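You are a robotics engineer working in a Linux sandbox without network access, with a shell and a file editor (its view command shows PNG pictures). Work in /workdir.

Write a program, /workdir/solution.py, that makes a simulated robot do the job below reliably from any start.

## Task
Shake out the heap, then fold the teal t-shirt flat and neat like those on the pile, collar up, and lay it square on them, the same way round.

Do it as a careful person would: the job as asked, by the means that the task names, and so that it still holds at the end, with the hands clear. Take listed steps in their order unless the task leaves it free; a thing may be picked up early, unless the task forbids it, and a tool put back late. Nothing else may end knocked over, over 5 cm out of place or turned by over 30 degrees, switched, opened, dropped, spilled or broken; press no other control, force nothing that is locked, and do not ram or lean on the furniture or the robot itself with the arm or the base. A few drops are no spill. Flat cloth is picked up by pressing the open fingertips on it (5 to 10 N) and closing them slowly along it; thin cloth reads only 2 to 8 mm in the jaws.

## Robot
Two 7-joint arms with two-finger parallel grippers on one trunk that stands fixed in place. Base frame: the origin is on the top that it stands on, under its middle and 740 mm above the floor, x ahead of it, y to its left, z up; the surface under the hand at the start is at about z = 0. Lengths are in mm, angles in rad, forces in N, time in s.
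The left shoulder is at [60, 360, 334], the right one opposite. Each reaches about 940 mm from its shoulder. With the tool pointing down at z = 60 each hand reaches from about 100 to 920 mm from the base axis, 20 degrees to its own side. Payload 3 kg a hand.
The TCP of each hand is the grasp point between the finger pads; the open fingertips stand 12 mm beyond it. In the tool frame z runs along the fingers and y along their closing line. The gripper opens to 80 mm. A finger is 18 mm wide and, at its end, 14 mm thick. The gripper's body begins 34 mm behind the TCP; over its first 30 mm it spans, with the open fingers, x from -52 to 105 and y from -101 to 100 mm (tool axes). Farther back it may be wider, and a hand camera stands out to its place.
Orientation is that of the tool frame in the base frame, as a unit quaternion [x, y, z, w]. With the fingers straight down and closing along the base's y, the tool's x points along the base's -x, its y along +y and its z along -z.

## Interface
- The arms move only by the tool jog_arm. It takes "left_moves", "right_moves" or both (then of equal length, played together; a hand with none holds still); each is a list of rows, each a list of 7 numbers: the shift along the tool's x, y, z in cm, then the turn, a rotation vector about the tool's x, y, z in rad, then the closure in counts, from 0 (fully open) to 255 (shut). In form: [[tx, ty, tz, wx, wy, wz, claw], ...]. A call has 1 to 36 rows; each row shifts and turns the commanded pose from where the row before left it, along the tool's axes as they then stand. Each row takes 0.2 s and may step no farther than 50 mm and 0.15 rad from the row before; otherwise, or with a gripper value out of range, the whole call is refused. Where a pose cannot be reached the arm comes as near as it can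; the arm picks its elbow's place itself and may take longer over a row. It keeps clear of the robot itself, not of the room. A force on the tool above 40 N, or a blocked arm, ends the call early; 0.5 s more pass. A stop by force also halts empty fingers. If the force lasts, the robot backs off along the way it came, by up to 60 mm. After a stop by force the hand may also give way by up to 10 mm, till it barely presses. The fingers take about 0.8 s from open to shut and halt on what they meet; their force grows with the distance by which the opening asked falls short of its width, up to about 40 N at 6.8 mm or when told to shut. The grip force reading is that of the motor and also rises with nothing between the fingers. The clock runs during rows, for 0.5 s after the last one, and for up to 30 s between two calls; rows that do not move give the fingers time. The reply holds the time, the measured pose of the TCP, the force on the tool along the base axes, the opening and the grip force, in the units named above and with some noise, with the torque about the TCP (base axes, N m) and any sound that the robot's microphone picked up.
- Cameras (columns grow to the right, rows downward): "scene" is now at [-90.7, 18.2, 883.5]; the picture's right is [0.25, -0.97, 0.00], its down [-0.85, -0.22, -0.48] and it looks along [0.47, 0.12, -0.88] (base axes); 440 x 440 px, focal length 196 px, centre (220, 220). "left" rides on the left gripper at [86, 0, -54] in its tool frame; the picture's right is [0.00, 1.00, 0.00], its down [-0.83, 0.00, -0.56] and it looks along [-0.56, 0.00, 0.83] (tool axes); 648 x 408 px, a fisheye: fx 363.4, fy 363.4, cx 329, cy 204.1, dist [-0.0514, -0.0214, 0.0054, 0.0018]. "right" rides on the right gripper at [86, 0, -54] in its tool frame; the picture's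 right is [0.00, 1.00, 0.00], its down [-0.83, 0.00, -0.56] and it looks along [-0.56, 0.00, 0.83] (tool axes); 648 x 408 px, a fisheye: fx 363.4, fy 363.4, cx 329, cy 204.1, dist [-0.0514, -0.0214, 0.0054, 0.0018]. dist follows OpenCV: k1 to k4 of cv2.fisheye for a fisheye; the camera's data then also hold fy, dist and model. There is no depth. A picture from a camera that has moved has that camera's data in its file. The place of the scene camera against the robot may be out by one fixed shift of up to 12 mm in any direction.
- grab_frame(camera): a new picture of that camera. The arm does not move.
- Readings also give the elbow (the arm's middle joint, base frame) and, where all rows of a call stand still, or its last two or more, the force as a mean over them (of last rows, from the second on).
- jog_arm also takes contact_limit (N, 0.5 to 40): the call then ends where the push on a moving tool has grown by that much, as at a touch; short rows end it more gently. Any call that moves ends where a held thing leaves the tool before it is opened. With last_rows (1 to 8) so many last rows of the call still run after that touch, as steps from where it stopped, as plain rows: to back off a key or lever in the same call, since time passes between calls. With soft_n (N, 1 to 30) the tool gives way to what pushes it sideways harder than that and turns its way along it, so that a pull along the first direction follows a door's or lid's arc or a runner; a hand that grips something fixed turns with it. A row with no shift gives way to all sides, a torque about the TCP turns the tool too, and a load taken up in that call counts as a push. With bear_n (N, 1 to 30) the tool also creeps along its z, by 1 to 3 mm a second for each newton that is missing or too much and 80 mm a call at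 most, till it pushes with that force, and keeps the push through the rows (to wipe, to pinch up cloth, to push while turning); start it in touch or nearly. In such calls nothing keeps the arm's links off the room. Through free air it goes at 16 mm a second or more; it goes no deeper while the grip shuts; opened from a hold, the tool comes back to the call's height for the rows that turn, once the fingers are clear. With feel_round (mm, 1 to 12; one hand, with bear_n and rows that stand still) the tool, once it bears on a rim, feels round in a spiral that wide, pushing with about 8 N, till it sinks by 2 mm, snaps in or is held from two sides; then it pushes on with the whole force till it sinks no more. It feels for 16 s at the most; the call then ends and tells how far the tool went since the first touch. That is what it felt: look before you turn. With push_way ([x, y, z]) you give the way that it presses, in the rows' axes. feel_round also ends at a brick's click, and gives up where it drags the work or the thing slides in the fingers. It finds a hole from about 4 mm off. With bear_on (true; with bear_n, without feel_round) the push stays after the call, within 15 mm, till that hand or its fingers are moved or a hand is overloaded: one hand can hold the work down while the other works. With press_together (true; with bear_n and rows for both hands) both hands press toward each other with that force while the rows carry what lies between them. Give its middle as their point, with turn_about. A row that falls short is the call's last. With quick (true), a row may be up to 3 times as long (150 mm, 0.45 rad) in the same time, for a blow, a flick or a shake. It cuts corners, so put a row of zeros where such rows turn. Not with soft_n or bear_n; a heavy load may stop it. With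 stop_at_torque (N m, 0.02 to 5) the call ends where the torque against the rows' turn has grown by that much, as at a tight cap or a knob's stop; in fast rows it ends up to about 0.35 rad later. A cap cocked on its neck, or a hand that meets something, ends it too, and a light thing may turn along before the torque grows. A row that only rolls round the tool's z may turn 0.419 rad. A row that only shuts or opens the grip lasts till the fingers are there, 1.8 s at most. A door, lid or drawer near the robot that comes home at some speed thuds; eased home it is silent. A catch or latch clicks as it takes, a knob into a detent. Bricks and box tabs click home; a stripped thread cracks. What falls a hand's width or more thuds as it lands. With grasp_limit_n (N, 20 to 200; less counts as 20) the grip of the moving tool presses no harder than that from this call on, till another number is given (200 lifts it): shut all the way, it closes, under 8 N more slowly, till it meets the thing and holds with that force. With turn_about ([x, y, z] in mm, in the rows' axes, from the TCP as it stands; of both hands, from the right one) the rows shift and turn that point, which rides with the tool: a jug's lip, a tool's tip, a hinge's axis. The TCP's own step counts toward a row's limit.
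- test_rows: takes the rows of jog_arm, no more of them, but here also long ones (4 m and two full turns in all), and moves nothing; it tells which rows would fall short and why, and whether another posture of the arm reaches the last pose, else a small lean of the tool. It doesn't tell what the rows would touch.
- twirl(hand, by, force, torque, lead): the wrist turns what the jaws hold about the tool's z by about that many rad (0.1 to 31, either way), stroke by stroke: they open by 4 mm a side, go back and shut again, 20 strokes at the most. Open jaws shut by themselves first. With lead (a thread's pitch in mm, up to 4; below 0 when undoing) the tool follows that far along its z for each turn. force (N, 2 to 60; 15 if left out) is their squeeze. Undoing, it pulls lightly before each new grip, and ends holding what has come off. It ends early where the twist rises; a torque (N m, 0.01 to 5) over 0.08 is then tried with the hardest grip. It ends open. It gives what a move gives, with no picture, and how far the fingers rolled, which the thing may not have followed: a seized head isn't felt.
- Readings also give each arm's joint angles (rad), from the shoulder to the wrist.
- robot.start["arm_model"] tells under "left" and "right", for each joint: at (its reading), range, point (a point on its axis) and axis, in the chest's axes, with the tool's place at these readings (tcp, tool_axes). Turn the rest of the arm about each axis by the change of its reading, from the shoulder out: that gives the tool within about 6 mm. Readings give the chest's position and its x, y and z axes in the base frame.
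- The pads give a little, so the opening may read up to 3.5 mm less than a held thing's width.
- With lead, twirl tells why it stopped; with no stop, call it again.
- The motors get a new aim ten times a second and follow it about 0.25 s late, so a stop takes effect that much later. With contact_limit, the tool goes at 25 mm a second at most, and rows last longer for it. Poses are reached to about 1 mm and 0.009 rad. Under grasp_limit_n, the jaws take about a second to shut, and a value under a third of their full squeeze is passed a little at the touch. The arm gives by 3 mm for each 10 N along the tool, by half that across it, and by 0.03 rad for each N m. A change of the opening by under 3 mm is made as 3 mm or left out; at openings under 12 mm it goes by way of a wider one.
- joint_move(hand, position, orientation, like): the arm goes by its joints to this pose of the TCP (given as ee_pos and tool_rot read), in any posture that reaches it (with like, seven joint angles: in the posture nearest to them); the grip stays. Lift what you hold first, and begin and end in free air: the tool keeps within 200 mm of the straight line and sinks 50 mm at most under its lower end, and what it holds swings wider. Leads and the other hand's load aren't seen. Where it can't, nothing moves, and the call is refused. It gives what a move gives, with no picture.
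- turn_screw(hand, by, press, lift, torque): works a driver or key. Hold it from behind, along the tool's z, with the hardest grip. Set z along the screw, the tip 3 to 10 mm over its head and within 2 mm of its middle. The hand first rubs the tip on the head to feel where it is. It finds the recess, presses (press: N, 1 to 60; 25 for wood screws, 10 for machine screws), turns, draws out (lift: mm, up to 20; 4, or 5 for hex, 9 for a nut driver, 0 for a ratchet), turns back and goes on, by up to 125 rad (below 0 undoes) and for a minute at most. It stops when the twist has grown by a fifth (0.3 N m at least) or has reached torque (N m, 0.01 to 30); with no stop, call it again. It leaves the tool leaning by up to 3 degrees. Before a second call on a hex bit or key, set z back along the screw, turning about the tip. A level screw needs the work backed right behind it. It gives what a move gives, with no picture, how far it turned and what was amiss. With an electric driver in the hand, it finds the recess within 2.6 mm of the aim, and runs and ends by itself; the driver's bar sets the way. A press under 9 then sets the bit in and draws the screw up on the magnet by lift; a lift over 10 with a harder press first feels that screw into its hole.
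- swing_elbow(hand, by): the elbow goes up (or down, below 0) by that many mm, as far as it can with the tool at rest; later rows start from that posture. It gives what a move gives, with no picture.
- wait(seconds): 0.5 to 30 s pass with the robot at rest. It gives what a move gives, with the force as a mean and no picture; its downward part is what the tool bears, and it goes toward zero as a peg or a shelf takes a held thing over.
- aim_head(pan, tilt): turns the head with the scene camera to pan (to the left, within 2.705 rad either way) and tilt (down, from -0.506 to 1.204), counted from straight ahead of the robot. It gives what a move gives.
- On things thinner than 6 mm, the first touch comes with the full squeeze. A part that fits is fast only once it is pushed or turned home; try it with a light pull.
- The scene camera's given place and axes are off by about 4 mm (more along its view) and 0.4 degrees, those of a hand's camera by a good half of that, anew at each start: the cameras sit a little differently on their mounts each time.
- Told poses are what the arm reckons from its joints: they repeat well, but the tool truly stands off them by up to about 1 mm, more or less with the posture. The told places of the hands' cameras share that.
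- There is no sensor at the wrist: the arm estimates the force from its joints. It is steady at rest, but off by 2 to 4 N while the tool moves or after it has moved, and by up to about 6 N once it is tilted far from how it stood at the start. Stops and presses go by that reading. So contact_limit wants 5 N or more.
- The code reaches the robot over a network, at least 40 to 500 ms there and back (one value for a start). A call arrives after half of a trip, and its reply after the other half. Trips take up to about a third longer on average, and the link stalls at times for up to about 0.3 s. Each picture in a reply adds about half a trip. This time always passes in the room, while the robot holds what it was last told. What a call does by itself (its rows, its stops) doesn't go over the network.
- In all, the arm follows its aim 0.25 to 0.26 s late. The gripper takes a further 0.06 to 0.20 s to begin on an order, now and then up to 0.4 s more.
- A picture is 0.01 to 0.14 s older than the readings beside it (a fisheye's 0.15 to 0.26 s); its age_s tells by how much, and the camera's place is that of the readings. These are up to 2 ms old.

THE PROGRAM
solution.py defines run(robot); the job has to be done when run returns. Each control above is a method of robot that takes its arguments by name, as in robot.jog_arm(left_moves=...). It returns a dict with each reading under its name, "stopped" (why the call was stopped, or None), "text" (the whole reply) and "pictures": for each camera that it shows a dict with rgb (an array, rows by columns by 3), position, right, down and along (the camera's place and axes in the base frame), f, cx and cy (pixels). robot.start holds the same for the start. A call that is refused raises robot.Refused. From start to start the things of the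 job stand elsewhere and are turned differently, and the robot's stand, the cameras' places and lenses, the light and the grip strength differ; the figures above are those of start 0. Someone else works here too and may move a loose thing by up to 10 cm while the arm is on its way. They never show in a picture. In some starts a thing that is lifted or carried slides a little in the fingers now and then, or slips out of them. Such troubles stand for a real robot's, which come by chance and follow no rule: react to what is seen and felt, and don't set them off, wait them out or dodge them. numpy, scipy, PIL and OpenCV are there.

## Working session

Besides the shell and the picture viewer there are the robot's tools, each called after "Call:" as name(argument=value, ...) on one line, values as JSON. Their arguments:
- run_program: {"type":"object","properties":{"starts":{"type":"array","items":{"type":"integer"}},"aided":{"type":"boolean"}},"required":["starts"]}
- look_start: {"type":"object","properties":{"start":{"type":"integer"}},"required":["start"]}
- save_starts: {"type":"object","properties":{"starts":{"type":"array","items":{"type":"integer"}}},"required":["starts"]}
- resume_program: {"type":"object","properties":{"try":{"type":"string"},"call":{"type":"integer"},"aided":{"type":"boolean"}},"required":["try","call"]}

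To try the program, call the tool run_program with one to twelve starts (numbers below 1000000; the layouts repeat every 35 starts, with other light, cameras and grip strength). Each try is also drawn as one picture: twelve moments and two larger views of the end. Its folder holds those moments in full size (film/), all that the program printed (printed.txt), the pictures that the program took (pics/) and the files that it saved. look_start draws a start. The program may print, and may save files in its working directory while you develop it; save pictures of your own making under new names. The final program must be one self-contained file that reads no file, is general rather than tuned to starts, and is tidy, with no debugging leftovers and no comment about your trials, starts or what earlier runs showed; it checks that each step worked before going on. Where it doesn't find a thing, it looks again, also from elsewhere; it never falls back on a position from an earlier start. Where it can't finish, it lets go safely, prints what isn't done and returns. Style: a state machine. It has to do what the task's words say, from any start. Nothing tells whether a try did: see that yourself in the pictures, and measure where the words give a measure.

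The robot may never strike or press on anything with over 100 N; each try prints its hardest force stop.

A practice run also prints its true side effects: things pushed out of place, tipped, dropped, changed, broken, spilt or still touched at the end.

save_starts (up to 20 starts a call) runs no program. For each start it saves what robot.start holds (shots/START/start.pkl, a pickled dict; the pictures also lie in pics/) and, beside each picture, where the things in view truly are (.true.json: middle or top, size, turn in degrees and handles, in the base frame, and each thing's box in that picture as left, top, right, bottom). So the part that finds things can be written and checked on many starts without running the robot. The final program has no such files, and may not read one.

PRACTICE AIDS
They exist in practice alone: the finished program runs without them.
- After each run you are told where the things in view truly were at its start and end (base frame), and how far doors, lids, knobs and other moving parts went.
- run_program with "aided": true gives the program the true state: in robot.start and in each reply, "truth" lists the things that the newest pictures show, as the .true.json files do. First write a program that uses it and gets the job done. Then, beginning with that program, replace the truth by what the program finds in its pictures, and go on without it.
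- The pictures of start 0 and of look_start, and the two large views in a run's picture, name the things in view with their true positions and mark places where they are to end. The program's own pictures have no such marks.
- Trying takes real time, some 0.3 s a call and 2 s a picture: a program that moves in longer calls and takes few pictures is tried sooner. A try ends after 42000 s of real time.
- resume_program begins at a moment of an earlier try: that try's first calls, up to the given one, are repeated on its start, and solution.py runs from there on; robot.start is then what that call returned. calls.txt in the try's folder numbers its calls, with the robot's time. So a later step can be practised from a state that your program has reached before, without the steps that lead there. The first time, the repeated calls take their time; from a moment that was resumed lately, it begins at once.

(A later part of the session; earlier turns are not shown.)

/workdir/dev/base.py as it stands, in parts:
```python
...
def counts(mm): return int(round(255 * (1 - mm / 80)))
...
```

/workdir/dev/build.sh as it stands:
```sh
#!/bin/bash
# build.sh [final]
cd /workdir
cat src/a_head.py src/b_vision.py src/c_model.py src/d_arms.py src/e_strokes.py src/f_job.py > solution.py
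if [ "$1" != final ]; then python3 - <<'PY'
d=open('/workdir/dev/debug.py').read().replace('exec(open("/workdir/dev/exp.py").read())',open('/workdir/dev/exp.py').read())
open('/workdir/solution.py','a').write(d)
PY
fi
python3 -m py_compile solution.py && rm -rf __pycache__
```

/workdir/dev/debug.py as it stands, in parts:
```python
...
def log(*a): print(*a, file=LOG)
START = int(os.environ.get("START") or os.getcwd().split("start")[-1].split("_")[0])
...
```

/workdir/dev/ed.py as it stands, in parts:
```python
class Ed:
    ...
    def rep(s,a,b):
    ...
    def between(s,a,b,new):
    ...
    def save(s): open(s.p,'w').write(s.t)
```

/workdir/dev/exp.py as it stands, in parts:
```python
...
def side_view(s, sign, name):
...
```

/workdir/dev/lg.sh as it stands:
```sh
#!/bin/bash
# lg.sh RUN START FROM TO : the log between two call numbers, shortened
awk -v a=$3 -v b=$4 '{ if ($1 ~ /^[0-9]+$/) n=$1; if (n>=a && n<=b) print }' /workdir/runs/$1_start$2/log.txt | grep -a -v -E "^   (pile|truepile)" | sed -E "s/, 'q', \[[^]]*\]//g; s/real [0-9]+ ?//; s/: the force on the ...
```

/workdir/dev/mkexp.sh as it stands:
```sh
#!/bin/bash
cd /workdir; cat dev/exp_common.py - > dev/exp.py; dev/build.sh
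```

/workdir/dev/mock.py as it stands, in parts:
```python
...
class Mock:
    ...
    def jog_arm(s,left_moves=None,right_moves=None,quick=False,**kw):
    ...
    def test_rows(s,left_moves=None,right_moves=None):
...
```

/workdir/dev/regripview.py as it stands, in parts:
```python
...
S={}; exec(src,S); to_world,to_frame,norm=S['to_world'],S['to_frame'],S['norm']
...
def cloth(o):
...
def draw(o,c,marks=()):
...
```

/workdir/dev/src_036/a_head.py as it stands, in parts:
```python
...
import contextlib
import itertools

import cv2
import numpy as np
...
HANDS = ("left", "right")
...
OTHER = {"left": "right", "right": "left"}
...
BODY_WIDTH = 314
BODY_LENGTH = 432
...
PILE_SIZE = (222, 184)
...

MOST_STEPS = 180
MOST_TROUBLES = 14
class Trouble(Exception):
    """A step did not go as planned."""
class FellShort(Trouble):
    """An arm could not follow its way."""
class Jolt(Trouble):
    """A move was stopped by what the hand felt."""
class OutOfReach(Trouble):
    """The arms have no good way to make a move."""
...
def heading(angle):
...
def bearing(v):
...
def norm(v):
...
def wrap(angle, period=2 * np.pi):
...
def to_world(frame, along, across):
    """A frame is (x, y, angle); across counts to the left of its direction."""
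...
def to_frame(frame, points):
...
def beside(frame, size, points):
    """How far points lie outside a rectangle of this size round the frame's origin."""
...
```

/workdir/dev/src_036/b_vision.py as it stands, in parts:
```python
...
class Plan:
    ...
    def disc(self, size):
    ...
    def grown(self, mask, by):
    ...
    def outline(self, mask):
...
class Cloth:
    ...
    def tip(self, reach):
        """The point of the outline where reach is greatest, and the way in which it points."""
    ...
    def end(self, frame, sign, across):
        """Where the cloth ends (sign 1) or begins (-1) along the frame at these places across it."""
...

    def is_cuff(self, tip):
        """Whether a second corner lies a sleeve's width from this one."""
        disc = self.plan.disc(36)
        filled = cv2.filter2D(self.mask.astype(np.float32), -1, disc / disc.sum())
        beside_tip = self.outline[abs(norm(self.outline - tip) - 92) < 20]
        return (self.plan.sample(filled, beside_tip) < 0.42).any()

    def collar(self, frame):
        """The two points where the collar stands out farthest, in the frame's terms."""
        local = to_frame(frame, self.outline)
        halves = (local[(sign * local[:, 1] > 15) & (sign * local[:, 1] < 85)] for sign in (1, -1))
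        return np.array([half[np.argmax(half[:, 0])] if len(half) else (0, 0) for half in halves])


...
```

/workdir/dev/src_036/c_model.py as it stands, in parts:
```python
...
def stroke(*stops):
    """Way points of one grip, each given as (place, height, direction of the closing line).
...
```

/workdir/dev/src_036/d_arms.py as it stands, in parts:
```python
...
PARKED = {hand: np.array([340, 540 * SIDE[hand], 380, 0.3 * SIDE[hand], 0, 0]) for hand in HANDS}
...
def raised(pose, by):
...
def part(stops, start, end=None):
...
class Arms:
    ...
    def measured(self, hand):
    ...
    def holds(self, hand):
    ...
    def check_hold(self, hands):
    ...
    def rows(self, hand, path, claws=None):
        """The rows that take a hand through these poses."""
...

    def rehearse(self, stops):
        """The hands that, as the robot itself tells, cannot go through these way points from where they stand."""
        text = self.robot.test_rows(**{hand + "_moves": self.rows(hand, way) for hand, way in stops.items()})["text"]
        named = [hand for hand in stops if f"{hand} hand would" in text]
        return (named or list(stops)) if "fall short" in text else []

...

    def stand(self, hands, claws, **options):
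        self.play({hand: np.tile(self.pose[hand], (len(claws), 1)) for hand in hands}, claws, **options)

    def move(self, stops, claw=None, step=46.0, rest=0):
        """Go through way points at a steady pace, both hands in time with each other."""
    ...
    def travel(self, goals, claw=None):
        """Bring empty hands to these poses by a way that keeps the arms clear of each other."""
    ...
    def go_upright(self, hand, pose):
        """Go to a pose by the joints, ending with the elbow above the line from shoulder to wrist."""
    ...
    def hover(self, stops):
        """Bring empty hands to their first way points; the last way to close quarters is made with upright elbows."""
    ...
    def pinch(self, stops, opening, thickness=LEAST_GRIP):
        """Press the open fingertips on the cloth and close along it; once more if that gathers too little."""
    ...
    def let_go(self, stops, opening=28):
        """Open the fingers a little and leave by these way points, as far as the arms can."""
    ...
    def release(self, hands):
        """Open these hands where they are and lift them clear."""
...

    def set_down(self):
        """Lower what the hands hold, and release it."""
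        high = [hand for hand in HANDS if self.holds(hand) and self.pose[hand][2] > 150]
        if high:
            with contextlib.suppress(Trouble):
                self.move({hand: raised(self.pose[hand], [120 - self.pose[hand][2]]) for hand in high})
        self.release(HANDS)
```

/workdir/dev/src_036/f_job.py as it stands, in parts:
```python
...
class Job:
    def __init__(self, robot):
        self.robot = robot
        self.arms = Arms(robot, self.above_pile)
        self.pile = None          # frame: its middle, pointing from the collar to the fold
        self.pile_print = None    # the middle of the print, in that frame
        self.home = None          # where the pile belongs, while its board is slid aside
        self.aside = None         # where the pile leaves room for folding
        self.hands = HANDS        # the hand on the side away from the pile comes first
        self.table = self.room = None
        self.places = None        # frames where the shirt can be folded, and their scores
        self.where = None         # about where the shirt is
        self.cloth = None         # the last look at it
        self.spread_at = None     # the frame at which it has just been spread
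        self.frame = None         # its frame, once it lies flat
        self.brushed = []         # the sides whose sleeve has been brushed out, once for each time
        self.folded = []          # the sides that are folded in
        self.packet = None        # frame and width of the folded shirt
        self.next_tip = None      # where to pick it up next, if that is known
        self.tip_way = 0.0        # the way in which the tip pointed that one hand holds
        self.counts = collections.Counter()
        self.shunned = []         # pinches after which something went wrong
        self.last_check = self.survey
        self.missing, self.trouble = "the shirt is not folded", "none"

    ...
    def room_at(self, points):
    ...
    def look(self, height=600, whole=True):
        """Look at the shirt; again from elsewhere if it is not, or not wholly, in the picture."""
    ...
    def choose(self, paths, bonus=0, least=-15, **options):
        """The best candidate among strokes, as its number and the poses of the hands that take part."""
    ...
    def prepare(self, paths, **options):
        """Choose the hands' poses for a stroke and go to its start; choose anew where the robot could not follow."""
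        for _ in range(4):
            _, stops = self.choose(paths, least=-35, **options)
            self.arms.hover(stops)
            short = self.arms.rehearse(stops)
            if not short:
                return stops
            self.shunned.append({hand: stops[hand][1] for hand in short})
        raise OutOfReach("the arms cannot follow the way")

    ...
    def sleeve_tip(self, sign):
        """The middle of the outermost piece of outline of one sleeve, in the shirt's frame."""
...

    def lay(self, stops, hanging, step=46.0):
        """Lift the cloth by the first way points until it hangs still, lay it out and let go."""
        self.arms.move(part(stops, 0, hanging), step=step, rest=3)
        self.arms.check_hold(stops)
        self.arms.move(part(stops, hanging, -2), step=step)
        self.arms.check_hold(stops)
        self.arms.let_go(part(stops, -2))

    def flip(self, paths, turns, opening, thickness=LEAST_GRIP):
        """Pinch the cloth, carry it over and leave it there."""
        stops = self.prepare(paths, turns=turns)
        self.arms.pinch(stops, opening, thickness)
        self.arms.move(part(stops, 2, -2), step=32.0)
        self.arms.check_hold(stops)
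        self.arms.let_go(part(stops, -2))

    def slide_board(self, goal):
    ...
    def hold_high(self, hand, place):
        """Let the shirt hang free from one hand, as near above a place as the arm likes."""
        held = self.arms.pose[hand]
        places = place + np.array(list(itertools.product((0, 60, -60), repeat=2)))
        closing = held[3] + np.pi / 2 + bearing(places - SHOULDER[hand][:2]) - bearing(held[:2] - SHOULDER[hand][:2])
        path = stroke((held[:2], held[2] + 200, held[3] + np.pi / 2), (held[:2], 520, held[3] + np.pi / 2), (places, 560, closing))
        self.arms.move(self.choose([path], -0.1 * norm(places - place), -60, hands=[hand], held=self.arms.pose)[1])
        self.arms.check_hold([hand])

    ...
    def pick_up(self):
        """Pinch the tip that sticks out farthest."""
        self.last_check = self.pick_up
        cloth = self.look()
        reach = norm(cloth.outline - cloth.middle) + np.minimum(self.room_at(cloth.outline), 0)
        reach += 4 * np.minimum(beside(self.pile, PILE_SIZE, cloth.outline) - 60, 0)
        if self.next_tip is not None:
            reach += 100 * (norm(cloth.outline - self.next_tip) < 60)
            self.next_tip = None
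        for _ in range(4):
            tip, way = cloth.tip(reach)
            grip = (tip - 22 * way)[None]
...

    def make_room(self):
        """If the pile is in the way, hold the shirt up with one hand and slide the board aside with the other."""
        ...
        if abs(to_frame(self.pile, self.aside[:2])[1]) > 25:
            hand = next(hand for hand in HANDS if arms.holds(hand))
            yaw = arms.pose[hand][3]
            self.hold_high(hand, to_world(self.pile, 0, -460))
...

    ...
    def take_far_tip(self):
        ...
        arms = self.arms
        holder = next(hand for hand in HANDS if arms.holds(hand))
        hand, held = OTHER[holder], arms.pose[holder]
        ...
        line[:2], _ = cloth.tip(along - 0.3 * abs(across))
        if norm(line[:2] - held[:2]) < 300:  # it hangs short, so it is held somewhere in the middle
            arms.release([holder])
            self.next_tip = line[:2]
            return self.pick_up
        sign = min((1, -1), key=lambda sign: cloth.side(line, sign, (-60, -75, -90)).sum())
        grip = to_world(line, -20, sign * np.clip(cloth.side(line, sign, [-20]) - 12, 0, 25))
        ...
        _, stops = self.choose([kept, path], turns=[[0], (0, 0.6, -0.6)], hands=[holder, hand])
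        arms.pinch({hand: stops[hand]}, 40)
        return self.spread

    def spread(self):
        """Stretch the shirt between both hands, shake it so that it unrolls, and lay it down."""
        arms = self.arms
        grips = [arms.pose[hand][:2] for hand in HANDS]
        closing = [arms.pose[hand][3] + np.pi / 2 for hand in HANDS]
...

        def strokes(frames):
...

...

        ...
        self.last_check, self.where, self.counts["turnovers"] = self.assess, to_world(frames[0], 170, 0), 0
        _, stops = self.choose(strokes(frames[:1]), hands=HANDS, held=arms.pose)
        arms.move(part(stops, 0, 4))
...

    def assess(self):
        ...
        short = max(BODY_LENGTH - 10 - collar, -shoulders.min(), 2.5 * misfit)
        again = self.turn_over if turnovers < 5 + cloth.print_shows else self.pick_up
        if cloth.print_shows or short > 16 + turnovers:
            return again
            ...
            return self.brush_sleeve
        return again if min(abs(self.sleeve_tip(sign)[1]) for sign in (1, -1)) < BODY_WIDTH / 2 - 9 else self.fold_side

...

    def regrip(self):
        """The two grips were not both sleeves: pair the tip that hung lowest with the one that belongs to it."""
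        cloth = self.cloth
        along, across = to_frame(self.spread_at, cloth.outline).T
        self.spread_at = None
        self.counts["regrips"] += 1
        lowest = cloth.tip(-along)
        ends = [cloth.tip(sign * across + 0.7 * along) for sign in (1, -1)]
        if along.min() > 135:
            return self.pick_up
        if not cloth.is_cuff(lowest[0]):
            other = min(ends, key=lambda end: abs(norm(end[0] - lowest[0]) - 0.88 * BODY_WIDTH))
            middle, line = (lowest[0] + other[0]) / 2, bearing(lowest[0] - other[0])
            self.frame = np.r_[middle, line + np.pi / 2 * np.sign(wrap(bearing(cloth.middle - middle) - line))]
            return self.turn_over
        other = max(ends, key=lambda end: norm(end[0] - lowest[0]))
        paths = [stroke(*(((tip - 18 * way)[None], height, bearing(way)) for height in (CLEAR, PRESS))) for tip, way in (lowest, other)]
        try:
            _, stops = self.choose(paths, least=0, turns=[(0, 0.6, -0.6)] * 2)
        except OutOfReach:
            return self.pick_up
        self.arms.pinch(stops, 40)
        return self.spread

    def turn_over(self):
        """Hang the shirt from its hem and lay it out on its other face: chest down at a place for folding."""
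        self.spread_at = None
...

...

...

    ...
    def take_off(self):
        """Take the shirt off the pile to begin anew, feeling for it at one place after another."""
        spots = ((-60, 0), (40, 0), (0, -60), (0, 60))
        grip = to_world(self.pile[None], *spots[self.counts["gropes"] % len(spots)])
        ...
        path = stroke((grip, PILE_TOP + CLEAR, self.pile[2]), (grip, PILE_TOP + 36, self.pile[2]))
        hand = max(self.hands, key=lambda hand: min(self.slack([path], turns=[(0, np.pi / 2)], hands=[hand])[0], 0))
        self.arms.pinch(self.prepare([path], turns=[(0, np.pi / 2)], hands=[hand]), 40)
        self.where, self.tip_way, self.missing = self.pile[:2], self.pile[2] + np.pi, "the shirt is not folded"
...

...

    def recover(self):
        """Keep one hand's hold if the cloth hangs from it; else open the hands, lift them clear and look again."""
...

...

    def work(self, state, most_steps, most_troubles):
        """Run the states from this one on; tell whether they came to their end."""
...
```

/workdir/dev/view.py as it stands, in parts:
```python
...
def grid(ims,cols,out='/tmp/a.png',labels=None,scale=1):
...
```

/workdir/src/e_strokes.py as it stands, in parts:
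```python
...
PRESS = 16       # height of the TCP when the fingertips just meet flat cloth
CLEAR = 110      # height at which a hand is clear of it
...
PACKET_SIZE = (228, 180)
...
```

```bash
cd /workdir && python3 dev/tauts.py 34 | sed -E 's/ [0-9]+:[-0-9]+\([0-9.,]+\) [0-9]+:[-0-9]+\([0-9.,]+\)$//' | cut -c1-160; echo; python3 dev/tauts.py 36 | sed -E 's/( [0-9]+:[-0-9]+\([1-9][0-9.]+,[1-9][0-9.]+\)){2}$//' | cut -c1-160
```

```text
36 416:4(3.9,2.4) 435:7(4.1,2.4) 452:10(4.2,2.4) 476:6(4.1,2.0) 493:9(4.1,2.4) 510:13(4.4,2.7) 427:-0(3.7,1.9)
36 421:1(3.1,4.2) 439:5(3.2,4.2) 457:7(3.6,4.4) 473:10(4.1,4.4) 429:1(3.1,4.2)
36 424:1(2.9,3.6) 443:1(2.9,3.6) 463:1(2.9,3.6) 482:3(2.9,3.6) 502:3(3.1,3.6) 521:5(3.1,3.6) 422:0(2.9,3.6)
36 408:11(4.2,3.6) 414:15(4.4,3.6)
36 419:1(4.2,3.1) 438:1(4.2,3.1) 458:2(4.2,3.2) 477:3(4.4,3.2) 496:5(4.4,3.2) 514:8(4.4,3.4) 425:-0(4.2,3.1)
36 419:2(4.8,3.1) 438:3(4.8,3.1) 455:5(4.9,3.1) 471:9(4.9,3.1) 486:14(5.3,3.2) 431:2(4.8,3.1)
37 414:5(4.1,4.9) 429:9(4.6,5.3) 446:13(2.7,5.1) 425:6(2.6,4.8)
48 415:5(2.9,4.1) 434:8(3.1,4.0) 451:13(3.1,4.1) 425:6(2.9,3.8)
50 417:4(4.2,3.6) 433:8(4.5,3.6) 450:11(4.8,3.4) 426:3(3.9,3.4)
53 417:6(4.0,4.3) 433:11(4.7,4.7) 422:8(4.3,4.3)
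56 416:4(4.1,3.2) 432:6(4.1,3.6) 450:10(4.2,3.4) 466:14(4.9,3.9) 429:5(3.8,2.7)
58 420:5(4.8,3.6) 442:3(2.8,1.7) 461:4(2.8,1.7) 481:6(2.8,1.8) 498:9(2.9,2.2) 515:13(2.9,2.5) 426:-1(2.8,1.7)
65 422:-0(4.6,1.7) 441:0(4.6,1.7) 461:2(4.9,2.0) 480:3(5.2,2.3) 498:6(3.8,2.9) 516:11(4.1,3.5) 426:0(3.5,1.7)
66 414:9(4.9,3.5) 431:14(3.1,3.5) 420:7(3.1,3.1)
67 415:6(4.4,2.4) 434:8(4.4,2.8) 450:14(4.8,2.4) 427:4(4.4,2.4)
67 419:1(3.2,3.2) 440:2(3.2,3.2) 458:1(3.2,3.2) 477:4(3.2,3.2) 494:9(3.2,3.6) 510:13(3.6,3.6) 431:1(3.2,3.2)
68 418:6(5.5,4.6) 435:11(3.6,4.8) 422:6(3.6,4.6)
69 417:2(3.2,1.6) 434:6(3.5,1.6) 453:10(3.5,1.6) 424:4(3.2,1.6)

71 416:3(2.9,2.2) 435:6(3.1,2.2) 451:10(3.4,2.4) 425:1(2.9,2.2)
72 414:3(3.2,2.9) 431:8(3.2,2.9) 448:12(3.2,2.9) 427:4(3.2,2.6)
73 420:2(6.2,3.4) 440:4(6.2,3.4) 456:7(6.7,3.6) 472:9(7.3,4.2) 494:8(5.9,3.4) 508:15(2.2,3.9) 431:-1(2.2,3.1)
73 419:1(3.1,2.2) 438:1(3.1,2.2) 457:2(3.1,2.2) 476:4(3.1,2.2) 493:7(3.4,2.5) 511:11(3.4,3.1) 429:0(3.1,2.2)
75 414:8(4.6,4.2) 432:14(4.6,4.3) 423:9(4.5,4.3)
75 417:1(2.2,2.1) 436:3(2.2,2.1) 456:3(2.2,2.1) 475:5(2.2,2.1) 492:8(2.4,2.1) 508:12(2.4,2.1) 429:1(2.2,2.1)
76 416:6(2.0,3.4) 434:12(2.0,3.5) 422:7(2.0,3.4)
77 419:3(4.8,4.1) 436:6(5.1,4.1) 454:9(2.4,4.1) 470:12(2.7,3.7) 429:2(2.4,3.4)
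78 416:7(3.1,4.1) 432:11(3.1,4.1) 423:7(3.1,4.1)
79 420:5(2.3,4.1) 438:9(2.6,4.1) 455:13(2.6,4.1) 425:4(2.3,3.8)
79 418:1(4.6,2.0) 437:5(4.9,2.0) 455:7(4.9,2.0) 471:11(5.2,2.0) 429:-0(4.6,2.0)
79 418:1(6.4,2.3) 436:4(6.4,2.3) 454:7(6.7,2.6) 471:10(6.7,2.9) 486:14(7.5,2.6) 432:2(5.5,2.3)
79 415:8(4.3,2.9) 431:13(4.6,3.8) 423:9(4.6,3.2)
79 396:3(6.7,4.6) 418:1(6.7,0.0)
79 418:2(6.7,5.8) 436:4(6.7,6.4) 455:7(7.0,6.7) 471:11(7.5,7.8) 427:2(6.4,3.5)
79 418:-1(4.6,5.5) 437:4(5.2,5.8) 456:7(2.6,6.4) 475:6(2.6,5.8) 491:12(2.6,6.7) 429:-1(2.6,3.2)
79 420:1(4.6,5.2) 440:2(4.3,5.5) 458:5(4.6,4.1) 477:4(4.1,4.1) 501:2(0.0,3.5)
80 417:4(2.5,3.6) 435:9(2.5,3.6) 451:16(2.5,4.0) 426:5(2.5,3.6)
83 419:4(4.8,2.0) 437:8(3.2,2.0) 452:13(3.6,2.0)
83 419:-1(2.4,3.6) 438:1(2.4,4.0) 458:1(2.4,4.0) 478:4(2.4,4.4) 496:5(2.4,4.8) 517:2(2.4,2.4) 422:-1(2.4,2.4)
83 420:1(4.0,5.6) 439:3(4.0,5.6) 458:5(4.0,5.6) 476:8(4.4,4.4) 492:13(3.2,4.4) 429:-0(3.2,4.0)
100 419:5(5.4,5.1) 442:1(3.6,0.0)
100 420:0(3.6,4.2) 439:2(3.6,4.2) 459:2(3.6,4.2) 478:3(3.6,4.2) 498:4(3.6,4.2) 517:5(3.9,4.5) 421:-0(3.6,4.2)
100 422:1(4.8,3.0) 442:1(4.8,3.0) 461:3(4.8,3.3) 479:5(5.1,3.3) 496:9(4.2,3.3) 513:14(4.5,3.9) 429:0(3.9,3.0)
102 410:8(2.3,5.1) 428:12(2.3,5.1) 420:9(2.3,5.1)
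102 417:2(3.5,5.1) 438:4(3.5,5.1) 456:5(3.5,5.5) 475:6(3.5,3.9) 492:10(3.9,4.3) 425:3(3.5,3.9)
102 419:3(2.0,4.3) 439:4(2.0,4.7) 458:6(2.0,5.1) 476:7(2.0,5.1) 493:10(2.3,5.5) 509:16(2.3,3.9) 431:2(2.0,3.1)
```

```bash
cd /workdir && cat > /tmp/t.py <<'E'
import sys; sys.path.insert(0,'/workdir/dev')
from regripview import *
ims=[]
for i,o in enumerate(D):
    c=cloth(o); along,across=to_frame(o['at'],c.outline).T
    lowest=c.tip(-along); ends=[c.tip(s*across+0.7*along) for s in (1,-1)]
    depth=abs(np.cross(S['unit'](ends[0][0]-ends[1][0]),lowest[0]-ends[0][0]))
    pts=np.round(c.outline).astype(np.int32)
    df=cv2.convexityDefects(pts,np.sort(cv2.convexHull(pts,returnPoints=False),0))[:,0]
    df=df[along[df[:,:3]].max(1)<260]
    marks=[];txt=''
    if len(df):
        a,b,n,d=df[np.argmax(df[:,3])]
        tips=c.outline[[a,b]]; tips=tips[np.argsort(-across[[a,b]])]
        L=[norm(t-e[0]) for t,e in zip(tips,ends)]
        dark=np.minimum(cv2.morphologyEx(np.log(c.plan.rgb[...,1]+8),cv2.MORPH_BLACKHAT,c.plan.disc(13)),0.15)
        inner=c.mask&~c.plan.grown(~c.plan.teal,8)
        E=[1000*dark[inner&(norm(c.plan.points-t)<110)].mean() for t in tips]
        T=[norm(o['own'][2:,:2]-t).min() for t in tips]
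        marks=[tips[np.argmin(L)]]; txt=f'notch {d/256:.0f} len {np.round(L)} energy {np.round(E)} true {np.round(T)}'
    print(i,'min %.0f depth %.0f'%(along.min(),depth),'cuff' if c.is_cuff(lowest[0]) else '----','%.0f'%norm(o['own'][2:,:2]-lowest[0]).min(),txt)
    ims.append(draw(o,c,marks))
grid(ims,6,labels=list(range(24)))
E
python3 /tmp/t.py 2>&1 | grep -v -i -E "deprec|depth=abs"
```

```text
0 min 25 depth 319 cuff 5 notch 13 len [174. 419.] energy [25. 18.] true [150. 218.]
1 min 83 depth 242 ---- 139 notch 36 len [215. 296.] energy [24. 10.] true [  8. 137.]
2 min 6 depth 320 cuff 5 notch 11 len [416. 180.] energy [13. 18.] true [217. 162.]
3 min 171 depth 176 ---- 204 notch 29 len [249. 142.] energy [11. 16.] true [204. 136.]
4 min 3 depth 334 cuff 1 notch 6 len [216. 423.] energy [16. 13.] true [219. 228.]
5 min 27 depth 301 cuff 1 notch 12 len [418. 216.] energy [10. 10.] true [222. 190.]
6 min 48 depth 284 cuff 15 notch 6 len [403.  93.] energy [15. 14.] true [104. 126.]
7 min 115 depth 220 cuff 12 notch 45 len [207. 226.] energy [11. 18.] true [200.  12.]
8 min 39 depth 283 cuff 96 notch 9 len [402. 201.] energy [13. 12.] true [220. 200.]
9 min 17 depth 329 cuff 6 notch 9 len [421. 180.] energy [13. 17.] true [217. 170.]
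10 min 126 depth 229 ---- 256 notch 21 len [124. 320.] energy [16. 19.] true [ 83. 253.]
11 min 76 depth 265 ---- 88 notch 56 len [308. 150.] energy [22. 22.] true [88.  8.]
12 min 59 depth 267 ---- 209 notch 54 len [229. 308.] energy [10. 10.] true [  3. 209.]
13 min 73 depth 263 ---- 161 notch 64 len [231. 308.] energy [18.  8.] true [  9. 155.]
14 min 107 depth 237 ---- 132 notch 20 len [182. 290.] energy [23. 11.] true [ 51. 126.]
15 min 72 depth 272 cuff 8 notch 50 len [276. 319.] energy [39. 29.] true [101.   9.]
16 min 121 depth 204 cuff 8 notch 65 len [244. 238.] energy [19. 18.] true [132.  10.]
17 min 142 depth 192 ---- 125 notch 54 len [240. 251.] energy [11. 11.] true [  9. 119.]
18 min 73 depth 265 ---- 155 notch 56 len [302. 278.] energy [12. 20.] true [155.   5.]
19 min 173 depth 163 cuff 191 notch 28 len [153. 196.] energy [17. 25.] true [123. 192.]
20 min 14 depth 307 cuff 16 notch 12 len [201. 423.] energy [17. 16.] true [200. 218.]
21 min 13 depth 309 cuff 6 notch 12 len [419. 212.] energy [27. 25.] true [216. 194.]
22 min 84 depth 260 ---- 9 notch 16 len [ 85. 415.] energy [19. 16.] true [71. 88.]
23 min 139 depth 211 cuff 107 notch 33 len [246. 193.] energy [23. 20.] true [107.  17.]
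```

```bash
cd /workdir && for s in 72 102; do awk '/^STATE/{s=$2} /stopped/ && !/jog 36/ {print s, $0}' runs/036_start$s/log.txt | cut -c1-420; done; dev/lg.sh 036 102 176 186 | grep -v joint_move; dev/lg.sh 036 72 176 183
```

```text
fold_side    74 jog 8 real 34 t 236.4 stopped in row 5 (left hand): the force on the tool passed its limit at 48 N (the readings are from after the stop); the commanded pose is now the measured one ('l', [199, 143, 16], 23.7, [1, 0, 14], 'q', [0.3, 0.3, 0.6, 2.8, -0.6, 0.5, 0.3]) ('r', [252, -142, 17], 24.6, [0, 0, 3], 'q', [-1.6, -0.3, 2.6, 2.9, 0.1, 0.0, -1.0]) 
turn_over    60 jog 8 real 35 t 223.8 stopped in row 6 (left hand): the force on the tool passed its limit at 50 N (the readings are from after the stop); the commanded pose is now the measured one ('l', [265, 161, 16], 9.8, [-1, 0, 16], 'q', [0.4, 0.3, 0.2, 2.8, -1.3, 0.3, -0.1]) ('r', [143, -98, 16], 10.1, [0, 2, 2], 'q', [0.5, 0.3, 0.5, 2.9, -0.7, 0.3, 0.6]) 
 176 jog 3 t 542.0 ('l', [339, 540, 380], 80.0, [-2, -2, 0]) ('r', [553, -78, 514], 79.6, [0, 2, 2]) 
 177 grab_frame {'camera': 'right'} 
STATE pick_up call 177 t 542.0 
 178 jog 1 t 543.9 ('l', [340, 540, 380], 80.0, [-2, -2, 0]) ('r', [551, -76, 515], 79.6, [0, 1, 1]) 
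 179 grab_frame {'camera': 'right'} 
 hold [38.97] {'right': ([429.66, 29.09, 16. , 0.28, 0. , 0. ])}
 180 jog 9 t 547.3 ('l', [340, 540, 380], 80.0, [-2, -2, 0]) ('r', [429, 30, 170], 79.6, [1, 0, 0]) 
 181 jog 6 t 549.5 ('r', [430, 29, 22], 39.4, [0, 0, 6]) 
 182 jog 36 t 553.1 stopped in row 14 (right hand)('r', [431, 30, 22], 39.4, [-3, 0, 4]) 
 183 jog 8 t 561.1 ('r', [431, 29, 21], 5.1, [1, 0, 7]) 
STATE make_room call 183 t 561.1 
 search [193.57 19.8 -0.32] 9.0 cpu 10.5
STATE shake call 183 t 561.1 
 search [420. 140. -1.57] 50.0 cpu 1.1
 hold [38.82] {'right': ([420. , 140. , 610. , 0. , -0.3 , -0.42])}
 184 jog 1 t 573.9 ('l', [340, 540, 380], 80.0, [-2, -2, 0]) 
 185 jog 14 t 577.6 ('r', [424, 134, 609], 4.7, [0, 1, 0]) 
 186 jog 8 t 580.2 ('r', [424, 134, 609], 4.7, [-1, 0, 0]) 
 176 jog 12 t 522.5 ('l', [341, 542, 380], 80.0, [1, -1, 1]) 
 177 jog 13 t 525.9 ('r', [415, 148, 610], 6.4, [-1, 0, -1]) 
 178 jog 8 t 528.2 ('r', [415, 149, 610], 6.4, [-2, -3, -1]) 
 179 jog 16 t 532.0 ('r', [407, -252, 130], 6.1, [-1, 0, 1]) 
STATE take_far_tip call 179 t 532.0 
 180 jog 13 t 535.5 ('l', [490, 49, 344], 80.0, [1, 0, -1]) 
 181 grab_frame {'camera': 'left'} 
 182 jog 1 t 537.0 ('r', [407, -252, 130], 40.3, [-1, 1, 0]) 
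 183 jog 2 t 538.1 ('r', [407, -252, 201], 40.3, [0, 2, 0]) 
STATE pick_up call 183 t 538.1 
```

```bash
cd /workdir && cat > /tmp/e2.py <<'E'
import sys; sys.path.insert(0,'/workdir/dev')
from ed import Ed
Ed('src/a_head.py').rep("import itertools\n","import itertools\nimport re\n").rep("MOST_STEPS = 180","MOST_STEPS = 200").save()

e=Ed('src/b_vision.py')
e.between("    def is_cuff(","    def collar(",'''    def notch(self, among):
        """The depth of the deepest notch in a part of the outline, and the two tips beside it."""
        points = np.round(self.outline).astype(np.int32)
        corners = np.sort(cv2.convexHull(points, returnPoints=False)[:, 0])
        notches = [(0, self.outline[:2])]
        for first, last in zip(corners, np.r_[corners[1:], corners[0] + len(points)]):
            stretch = np.arange(first, last + 1) % len(points)
            if among[stretch].all():
                tips = self.outline[stretch[[0, -1]]]
                depths = to_frame(np.r_[tips[0], bearing(tips[1] - tips[0])], self.outline[stretch])[:, 1]
                notches.append((abs(depths).max(), tips))
        return max(notches, key=lambda notch: notch[0])

''')
e.save()

e=Ed('src/d_arms.py')
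e.between("    def rehearse(","    def stand(",'''    def rehearse(self, stops, leeway):
        """The hands that, as the robot itself tells, would fall short of these way points by more than a leeway."""
        text = self.robot.test_rows(**{hand + "_moves": self.rows(hand, way) for hand, way in stops.items()})["text"]
        misses = [max(float(shift), 200 * float(turn)) for shift, turn in re.findall(r"([\\d.]+) mm and ([\\d.]+) rad", text)]
        if "fall short" not in text or max(misses, default=np.inf) <= leeway:
            return []
        return [hand for hand in stops if f"{hand} hand would" in text] or list(stops)

    def play(self, paths, claws=None, **options):
        """Go through these poses, one a row, and check that the last is reached; with cloth in hand, roughly will do."""
        count = len(next(iter(paths.values())))
        moves = {hand: self.rows(hand, path, claws) for hand, path in paths.items()}
        for first in range(0, count, 36):
            last = min(first + 36, count) - 1
            self.reading = self.robot.jog_arm(**{hand + "_moves": moves[hand][first:last + 1] for hand in paths}, **options)
            stop, astray = self.reading["stopped"], False
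            for hand, path in paths.items():
                now = self.measured(hand)
                miss = max(norm(now[:3] - path[last][:3]), 200 * norm(wrap(now[3:] - path[last][3:])))
                self.claw[hand] = moves[hand][last][6]
                self.pose[hand] = now if stop or miss > 15 else np.r_[now[:3], path[last][3:]]
                astray |= miss > (60 if self.holds(hand) else 15)
            if stop:
                raise Jolt(stop) if "the tool" in stop else Trouble(stop)
            if astray:
                raise FellShort("a hand fell short of its way")

''')
e.t=e.t[:e.t.index("\n    def set_down(")]
e.save()

e=Ed('src/f_job.py')
e.rep("        self.next_tip = None      # where to pick it up next, if that is known\n","")
e.rep('''        for _ in range(4):
            _, stops = self.choose(paths, least=-35, **options)
            self.arms.hover(stops)
            short = self.arms.rehearse(stops)
''','''        for leeway in (12, 16, 22, 30):
            _, stops = self.choose(paths, least=-40, **options)
            self.arms.hover(stops)
            short = self.arms.rehearse(stops, leeway + 12 * self.counts["in a row"])
''')
e.rep("    def lay(self, stops, hanging",'''    def holder(self, height=0):
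        """A hand that holds the shirt above this height, or None."""
        return next((hand for hand in self.hands if self.arms.holds(hand) and self.arms.pose[hand][2] > height), None)

    def take_tip(self, reach):
        """Pinch the shirt with one hand where reach is greatest along its outline, or at the next best tip."""
        cloth = self.cloth
        reach = reach + np.minimum(self.room_at(cloth.outline), 0) + 4 * np.minimum(beside(self.pile, PILE_SIZE, cloth.outline) - 60, 0)
        for least in (0, 0, 0, -20, -20, -20):
            tip, way = cloth.tip(reach)
            grip = (tip - 22 * way)[None]
            path = stroke((grip, 170, bearing(way)), (grip, PRESS, bearing(way)), (grip, 330, bearing(way)))
            for hand in self.hands if self.room_at(grip) > 10 else ():
                with contextlib.suppress(OutOfReach):
                    self.arms.pinch(self.choose([path], least=least, turns=[(0, 0.5, -0.5)], hands=[hand])[1], 40)
                    self.tip_way = bearing(way)
                    return
            reach[norm(cloth.outline - tip) < 70] = -np.inf
        raise OutOfReach("no tip of the shirt is in reach")

    def lay(self, stops, hanging''')
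e.rep('''        self.arms.move(part(stops, hanging, -2), step=step)
        self.arms.check_hold(stops)
        self.arms.let_go(part(stops, -2))
''','''        self.put_down(part(stops, hanging), step)
''')
e.rep('''        self.arms.move(part(stops, 2, -2), step=32.0)
        self.arms.check_hold(stops)
        self.arms.let_go(part(stops, -2))
''','''        self.put_down(part(stops, 2), 32.0)

    def put_down(self, stops, step):
        """Take the cloth through these way points but the last two, by which the hands leave it."""
        self.arms.move(part(stops, 0, -2), step=step)
        self.arms.check_hold(stops)
        self.arms.let_go(part(stops, -2))
        self.counts["in a row"] = 0
''')
e.rep('''        held = self.arms.pose[hand]
        places = place''','''        self.arms.travel({OTHER[hand]: PARKED[OTHER[hand]]}, claw=0)
        held = self.arms.pose[hand]
        places = place''')
e.rep("path = stroke((held[:2], held[2] + 200, held[3] + np.pi / 2), (held[:2], 520, held[3] + np.pi / 2), (places, 560, closing))",
      "path = stroke(*((held[:2], height, held[3] + np.pi / 2) for height in (max(held[2], 250), 520)), (places, 560, closing))")
e.between('''        cloth = self.look()
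        reach = norm(''',"    def make_room(",'''        cloth = self.look()
        self.take_tip(norm(cloth.outline - cloth.middle))
        return self.make_room

''')
e.rep('''            hand = next(hand for hand in HANDS if arms.holds(hand))
            yaw''','''            hand = self.holder()
            yaw''')
e.rep('''        hand = next(hand for hand in HANDS if arms.holds(hand))
        held = arms.pose[hand]''','''        hand = self.holder()
        held = arms.pose[hand]''')
e.rep("holder = next(hand for hand in HANDS if arms.holds(hand))","holder = self.holder()")
e.rep('''        if norm(line[:2] - held[:2]) < 300:  # it hangs short, so it is held somewhere in the middle
            arms.release([holder])
            self.next_tip = line[:2]
            return self.pick_up
''','')
e.rep('''        arms.pinch({hand: stops[hand]}, 40)
        return self.spread
''','''        arms.pinch({hand: stops[hand]}, 40)
        if norm(line[:2] - held[:2]) > 320:
            return self.spread
        arms.release([holder])  # the shirt hung short, so this hand had it somewhere in the middle
        self.tip_way = line[2]
        return self.shake
''')
e.rep("_, stops = self.choose(strokes(frames[:1]), hands=HANDS, held=arms.pose)","_, stops = self.choose(strokes(frames[:1]), least=-50, hands=HANDS, held=arms.pose)")
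e.rep('''        again = self.turn_over if turnovers < 5 + cloth.print_shows else self.pick_up
''','''        sleeves = [abs(self.sleeve_tip(sign)[1]) for sign in (1, -1)]
        twisted = turnovers and max(sleeves) < BODY_WIDTH / 2 - 5  # the seams are not at the sides
        again = self.pick_up if twisted or turnovers > 4 + cloth.print_shows else self.turn_over
''')
e.rep("return again if min(abs(self.sleeve_tip(sign)[1]) for sign in (1, -1)) < BODY_WIDTH / 2 - 9 else self.fold_side","return again if min(sleeves) < BODY_WIDTH / 2 - 9 else self.fold_side")
e.between("    def regrip(","    def turn_over(",'''    def regrip(self):
        """The two grips were not both cuffs: find a cuff among the tips that hung down, and take it."""
        cloth = self.cloth
        along, across = to_frame(self.spread_at, cloth.outline).T
        self.spread_at = None
        self.counts["regrips"] += 1
        ends = [cloth.tip(sign * across + 0.7 * along) for sign in (1, -1)]
        notch, tips = cloth.notch(along < 260)
        if notch > 31:  # it hung from collar and hem, folded lengthwise; the sleeves hang shorter than the hem
            cuff = min(tips, key=lambda tip: min(norm(tip - end) for end, _ in ends))
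            self.take_tip(-norm(cloth.outline - cuff))
            return self.make_room
        if along.min() > 100:
            return self.pick_up
        cuff = cloth.tip(0.25 * abs(across) - along)  # it hung from a cuff and the hem, and the other cuff lowest
        other = max(ends, key=lambda end: norm(end[0] - cuff[0]))
        paths = [stroke(*(((tip - 18 * way)[None], height, bearing(way)) for height in (CLEAR, PRESS))) for tip, way in (cuff, other)]
        try:
            _, stops = self.choose(paths, least=-10, turns=[(0, 0.6, -0.6)] * 2)
        except OutOfReach:
            self.take_tip(-norm(cloth.outline - cuff[0]))
            return self.make_room
        self.arms.pinch(stops, 40)
        return self.spread

''')
e.rep('''        cloth = self.look()
        sides = {''','''        cloth = self.look()
        if np.ptp(to_frame(self.frame, cloth.outline)[:, 0]) < PACKET_SIZE[0] + 25:
            return self.check_packet
        sides = {''')
e.rep("spots = ((-60, 0), (40, 0), (0, -60), (0, 60))","spots = ((88, -62), (30, 0), (-60, -65), (-60, 65), (88, 62))")
e.rep("turns=[(0, np.pi / 2)], hands=[hand])[0], 0))","hands=[hand])[0], 0))")
e.rep("self.arms.pinch(self.prepare([path], turns=[(0, np.pi / 2)], hands=[hand]), 40)","self.arms.pinch(self.prepare([path], hands=[hand]), 40)")
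e.between("    def recover(","    def work(",'''    def set_down(self):
        """Open the hands and lift them clear; a shirt that hangs from them is first lowered onto the free table."""
        arms, holder = self.arms, self.holder(120)
        if holder:
            with contextlib.suppress(Trouble):
                arms.release([OTHER[holder]])
                self.where = to_world(self.places[0][0], BODY_LENGTH / 2, 0)
                self.hold_high(holder, self.where)
                arms.move({holder: raised(arms.pose[holder], [100 - arms.pose[holder][2]])})
        arms.release(HANDS)

    def recover(self):
        """Keep one hand's hold if the shirt hangs from it; else open the hands, lift them clear and look again."""
        arms, holder = self.arms, self.holder(120)
        self.counts.update(["troubles", "in a row"])
        stuck = self.counts["in a row"] % 3 == 0
        self.shunned.append(arms.last_pinch)
        arms.last_pinch = {}
        if holder and not stuck:
            arms.release([OTHER[holder]])
            self.tip_way = arms.pose[holder][3] + np.pi / 2
            return self.make_room
        self.set_down()
        for hand in HANDS:
            arms.go_upright(hand, PARKED[hand])
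        if stuck and self.last_check in (self.assess, self.check_sides, self.check_packet):
            return self.pick_up
        return self.last_check

    def give_up(self):
        self.last_check = self.give_up
        self.set_down()
        return self.return_pile

''')
e.save()
E
python3 /tmp/e2.py && cat > /tmp/t.py <<'E'
import sys; sys.path.insert(0,'/workdir/dev')
from regripview import *
for i,o in enumerate(D):
    c=cloth(o); along,across=to_frame(o['at'],c.outline).T
    ends=[c.tip(s*across+0.7*along) for s in (1,-1)]
    notch,tips=c.notch(along<260); T=lambda t:round(norm(o['own'][2:,:2]-t).min())
    if notch>31: print(i,'B',round(notch),T(min(tips,key=lambda tip:min(norm(tip-e) for e,_ in ends))))
    elif along.min()>100: print(i,'C',round(notch))
    else:
        cuff=c.tip(0.25*abs(across)-along); print(i,'A',round(notch),T(cuff[0]),T(max(ends,key=lambda e:norm(e[0]-cuff[0]))[0]))
E
python3 /tmp/t.py | tr '\n' ';'; echo; python3 - <<'E'
import re,glob,numpy as np
for d in sorted(glob.glob('/workdir/runs/03[46]_*')):
    st='';o=[]
    for l in open(d+'/log.txt'):
        if l.startswith('STATE'): st=l.split()[1]
        if st=='take_far_tip' and l.startswith('   hold'):
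            a=[np.array(x.split(','),float) for x in re.findall(r'array\(\[([^]]*)\]',l)]; o.append(round(np.linalg.norm(a[0][:2]-a[1][:2]))+20)
    print(d[-11:],o,end='; ')
E
```

```text
0 A 13 5 27;1 B 36 8;2 A 11 5 21;3 C 29;4 A 6 6 3;5 A 12 4 27;6 A 6 11 318;7 B 45 200;8 A 9 5 2;9 A 9 9 14;10 C 21;11 B 56 8;12 B 54 3;13 B 64 9;14 C 20;15 B 50 101;16 B 65 10;17 B 54 9;18 B 56 5;19 C 28;20 A 12 10 13;21 A 12 6 20;22 A 16 9 106;23 B 33 17;
034_start36 [367, 389, 412]; 034_start37 [359]; 034_start48 [359]; 034_start50 [359]; 034_start53 [353]; 034_start56 [364]; 034_start58 [369]; 034_start65 [359]; 034_start66 [350]; 034_start67 [362, 435]; 034_start68 [360]; 034_start69 [377]; 36_start100 [361, 433]; 36_start102 [354, 363, 381]; 036_start71 [370]; 036_start72 [361]; 036_start73 [400, 403]; 036_start75 [356, 406]; 036_start76 [355]; 036_start77 [362]; 036_start78 [358]; 036_start79 [365, 378, 390, 363, 392, 375, 391]; 036_start80 [358]; 036_start83 [367, 374, 388, 426]; 
```

```bash
cd /workdir && cat > dev/exp_batch.py <<'E'
FORCED = (91, 84, 85, 86)
MESSED = (96, 87, 88, 89)
_fault = Job.fault_on_pile
def fault_on_pile(s):
    r = _fault(s); log("   fault", r); side_view(s, -1, "side_%d.png" % s.robot.n)
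    if START in FORCED and s.counts["carries"] == 1: return "forced"
    return r
Job.fault_on_pile = fault_on_pile
_take_tip = Job.take_tip
def take_tip(s, reach):
    if START in MESSED and not s.counts["messed"]:
        s.counts["messed"] = 1
        g = (s.cloth.middle + 40 * heading(START * 1.7))[None]
        s.arms.pinch(s.choose([stroke((g, 170, 1.5), (g, 30, 1.5))], hands=["right"])[1], 40)
        return
    _take_tip(s, reach)
Job.take_tip = take_tip
def stop(job, state, history):
    if state.__name__ == "fold_side" and (START in MESSED or START in FORCED[1:] and job.counts["carries"]): return True
    return job.arms.reading["time"] > 1000 and state.__name__ in ("pick_up", "turn_over", "regrip", "take_off") or job.counts["troubles"] > 7
E
dev/mkexp.sh < dev/exp_batch.py; (python3 dev/mock.py 84 96 > /tmp/m1.txt 2>&1 &  python3 dev/mock.py 118 > /tmp/m2.txt 2>&1; wait); cat /tmp/m1.txt /tmp/m2.txt | cut -c1-400; grep -A12 Traceback /tmp/mock{84,96,118}/log.txt
```

```text
84: pick_up make_room spread turn_over fold_side fold_side fold_half carry take_off make_room spread turn_over
96: pick_up make_room spread turn_over
118: pick_up make_room spread turn_over fold_side fold_side fold_half carry return_pile return_pile
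```

```bash
cd /workdir && ls && ls dev && wc -l src/*.py solution.py && cat dev/exp_batch.py && cat dev/build.sh
```

```text
dev
ov
pics
runs
shots
solution.py
src
start0
armdata.py
assesses.py
base.py
build.sh
carries.py
chosen.py
close.py
debug.py
ed.py
edges.py
ends.py
exp.py
exp_022.py
exp_batch.py
exp_common.py
fartips.py
final.py
firsts.py
flaps.py
folds.py
geo.py
halves.py
hems.py
kin.py
lays.py
layview.py
lg.sh
mkexp.sh
mock.py
necks.py
packs.py
places.py
presses.py
regrips.pkl
regrips.py
regripview.py
resume.py
seq.py
skew.py
sleeves.py
sleevestat.py
spreads.py
spreadshow.py
spreadview.py
sq.py
src_019
src_022
src_034
src_036
tauts.py
tight.py
tops.py
tr.py
turnovers.py
view.py
    98 src/a_head.py
   223 src/b_vision.py
   152 src/c_model.py
   219 src/d_arms.py
   124 src/e_strokes.py
   740 src/f_job.py
  1683 solution.py
  3239 total
FORCED = (91, 84, 85, 86)
MESSED = (96, 87, 88, 89)
_fault = Job.fault_on_pile
def fault_on_pile(s):
    r = _fault(s); log("   fault", r); side_view(s, -1, "side_%d.png" % s.robot.n)
    if START in FORCED and s.counts["carries"] == 1: return "forced"
    return r
Job.fault_on_pile = fault_on_pile
_take_tip = Job.take_tip
def take_tip(s, reach):
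    if START in MESSED and not s.counts["messed"]:
        s.counts["messed"] = 1
        g = (s.cloth.middle + 40 * heading(START * 1.7))[None]
        s.arms.pinch(s.choose([stroke((g, 170, 1.5), (g, 30, 1.5))], hands=["right"])[1], 40)
        return
    _take_tip(s, reach)
Job.take_tip = take_tip
def stop(job, state, history):
    if state.__name__ == "fold_side" and (START in MESSED or START in FORCED[1:] and job.counts["carries"]): return True
    return job.arms.reading["time"] > 1000 and state.__name__ in ("pick_up", "turn_over", "regrip", "take_off") or job.counts["troubles"] > 7
#!/bin/bash
# build.sh [final]
cd /workdir
cat src/a_head.py src/b_vision.py src/c_model.py src/d_arms.py src/e_strokes.py src/f_job.py > solution.py
if [ "$1" != final ]; then python3 - <<'PY'
d=open('/workdir/dev/debug.py').read().replace('exec(open("/workdir/dev/exp.py").read())',open('/workdir/dev/exp.py').read())
open('/workdir/solution.py','a').write(d)
PY
fi
python3 -m py_compile solution.py && rm -rf __pycache__
```

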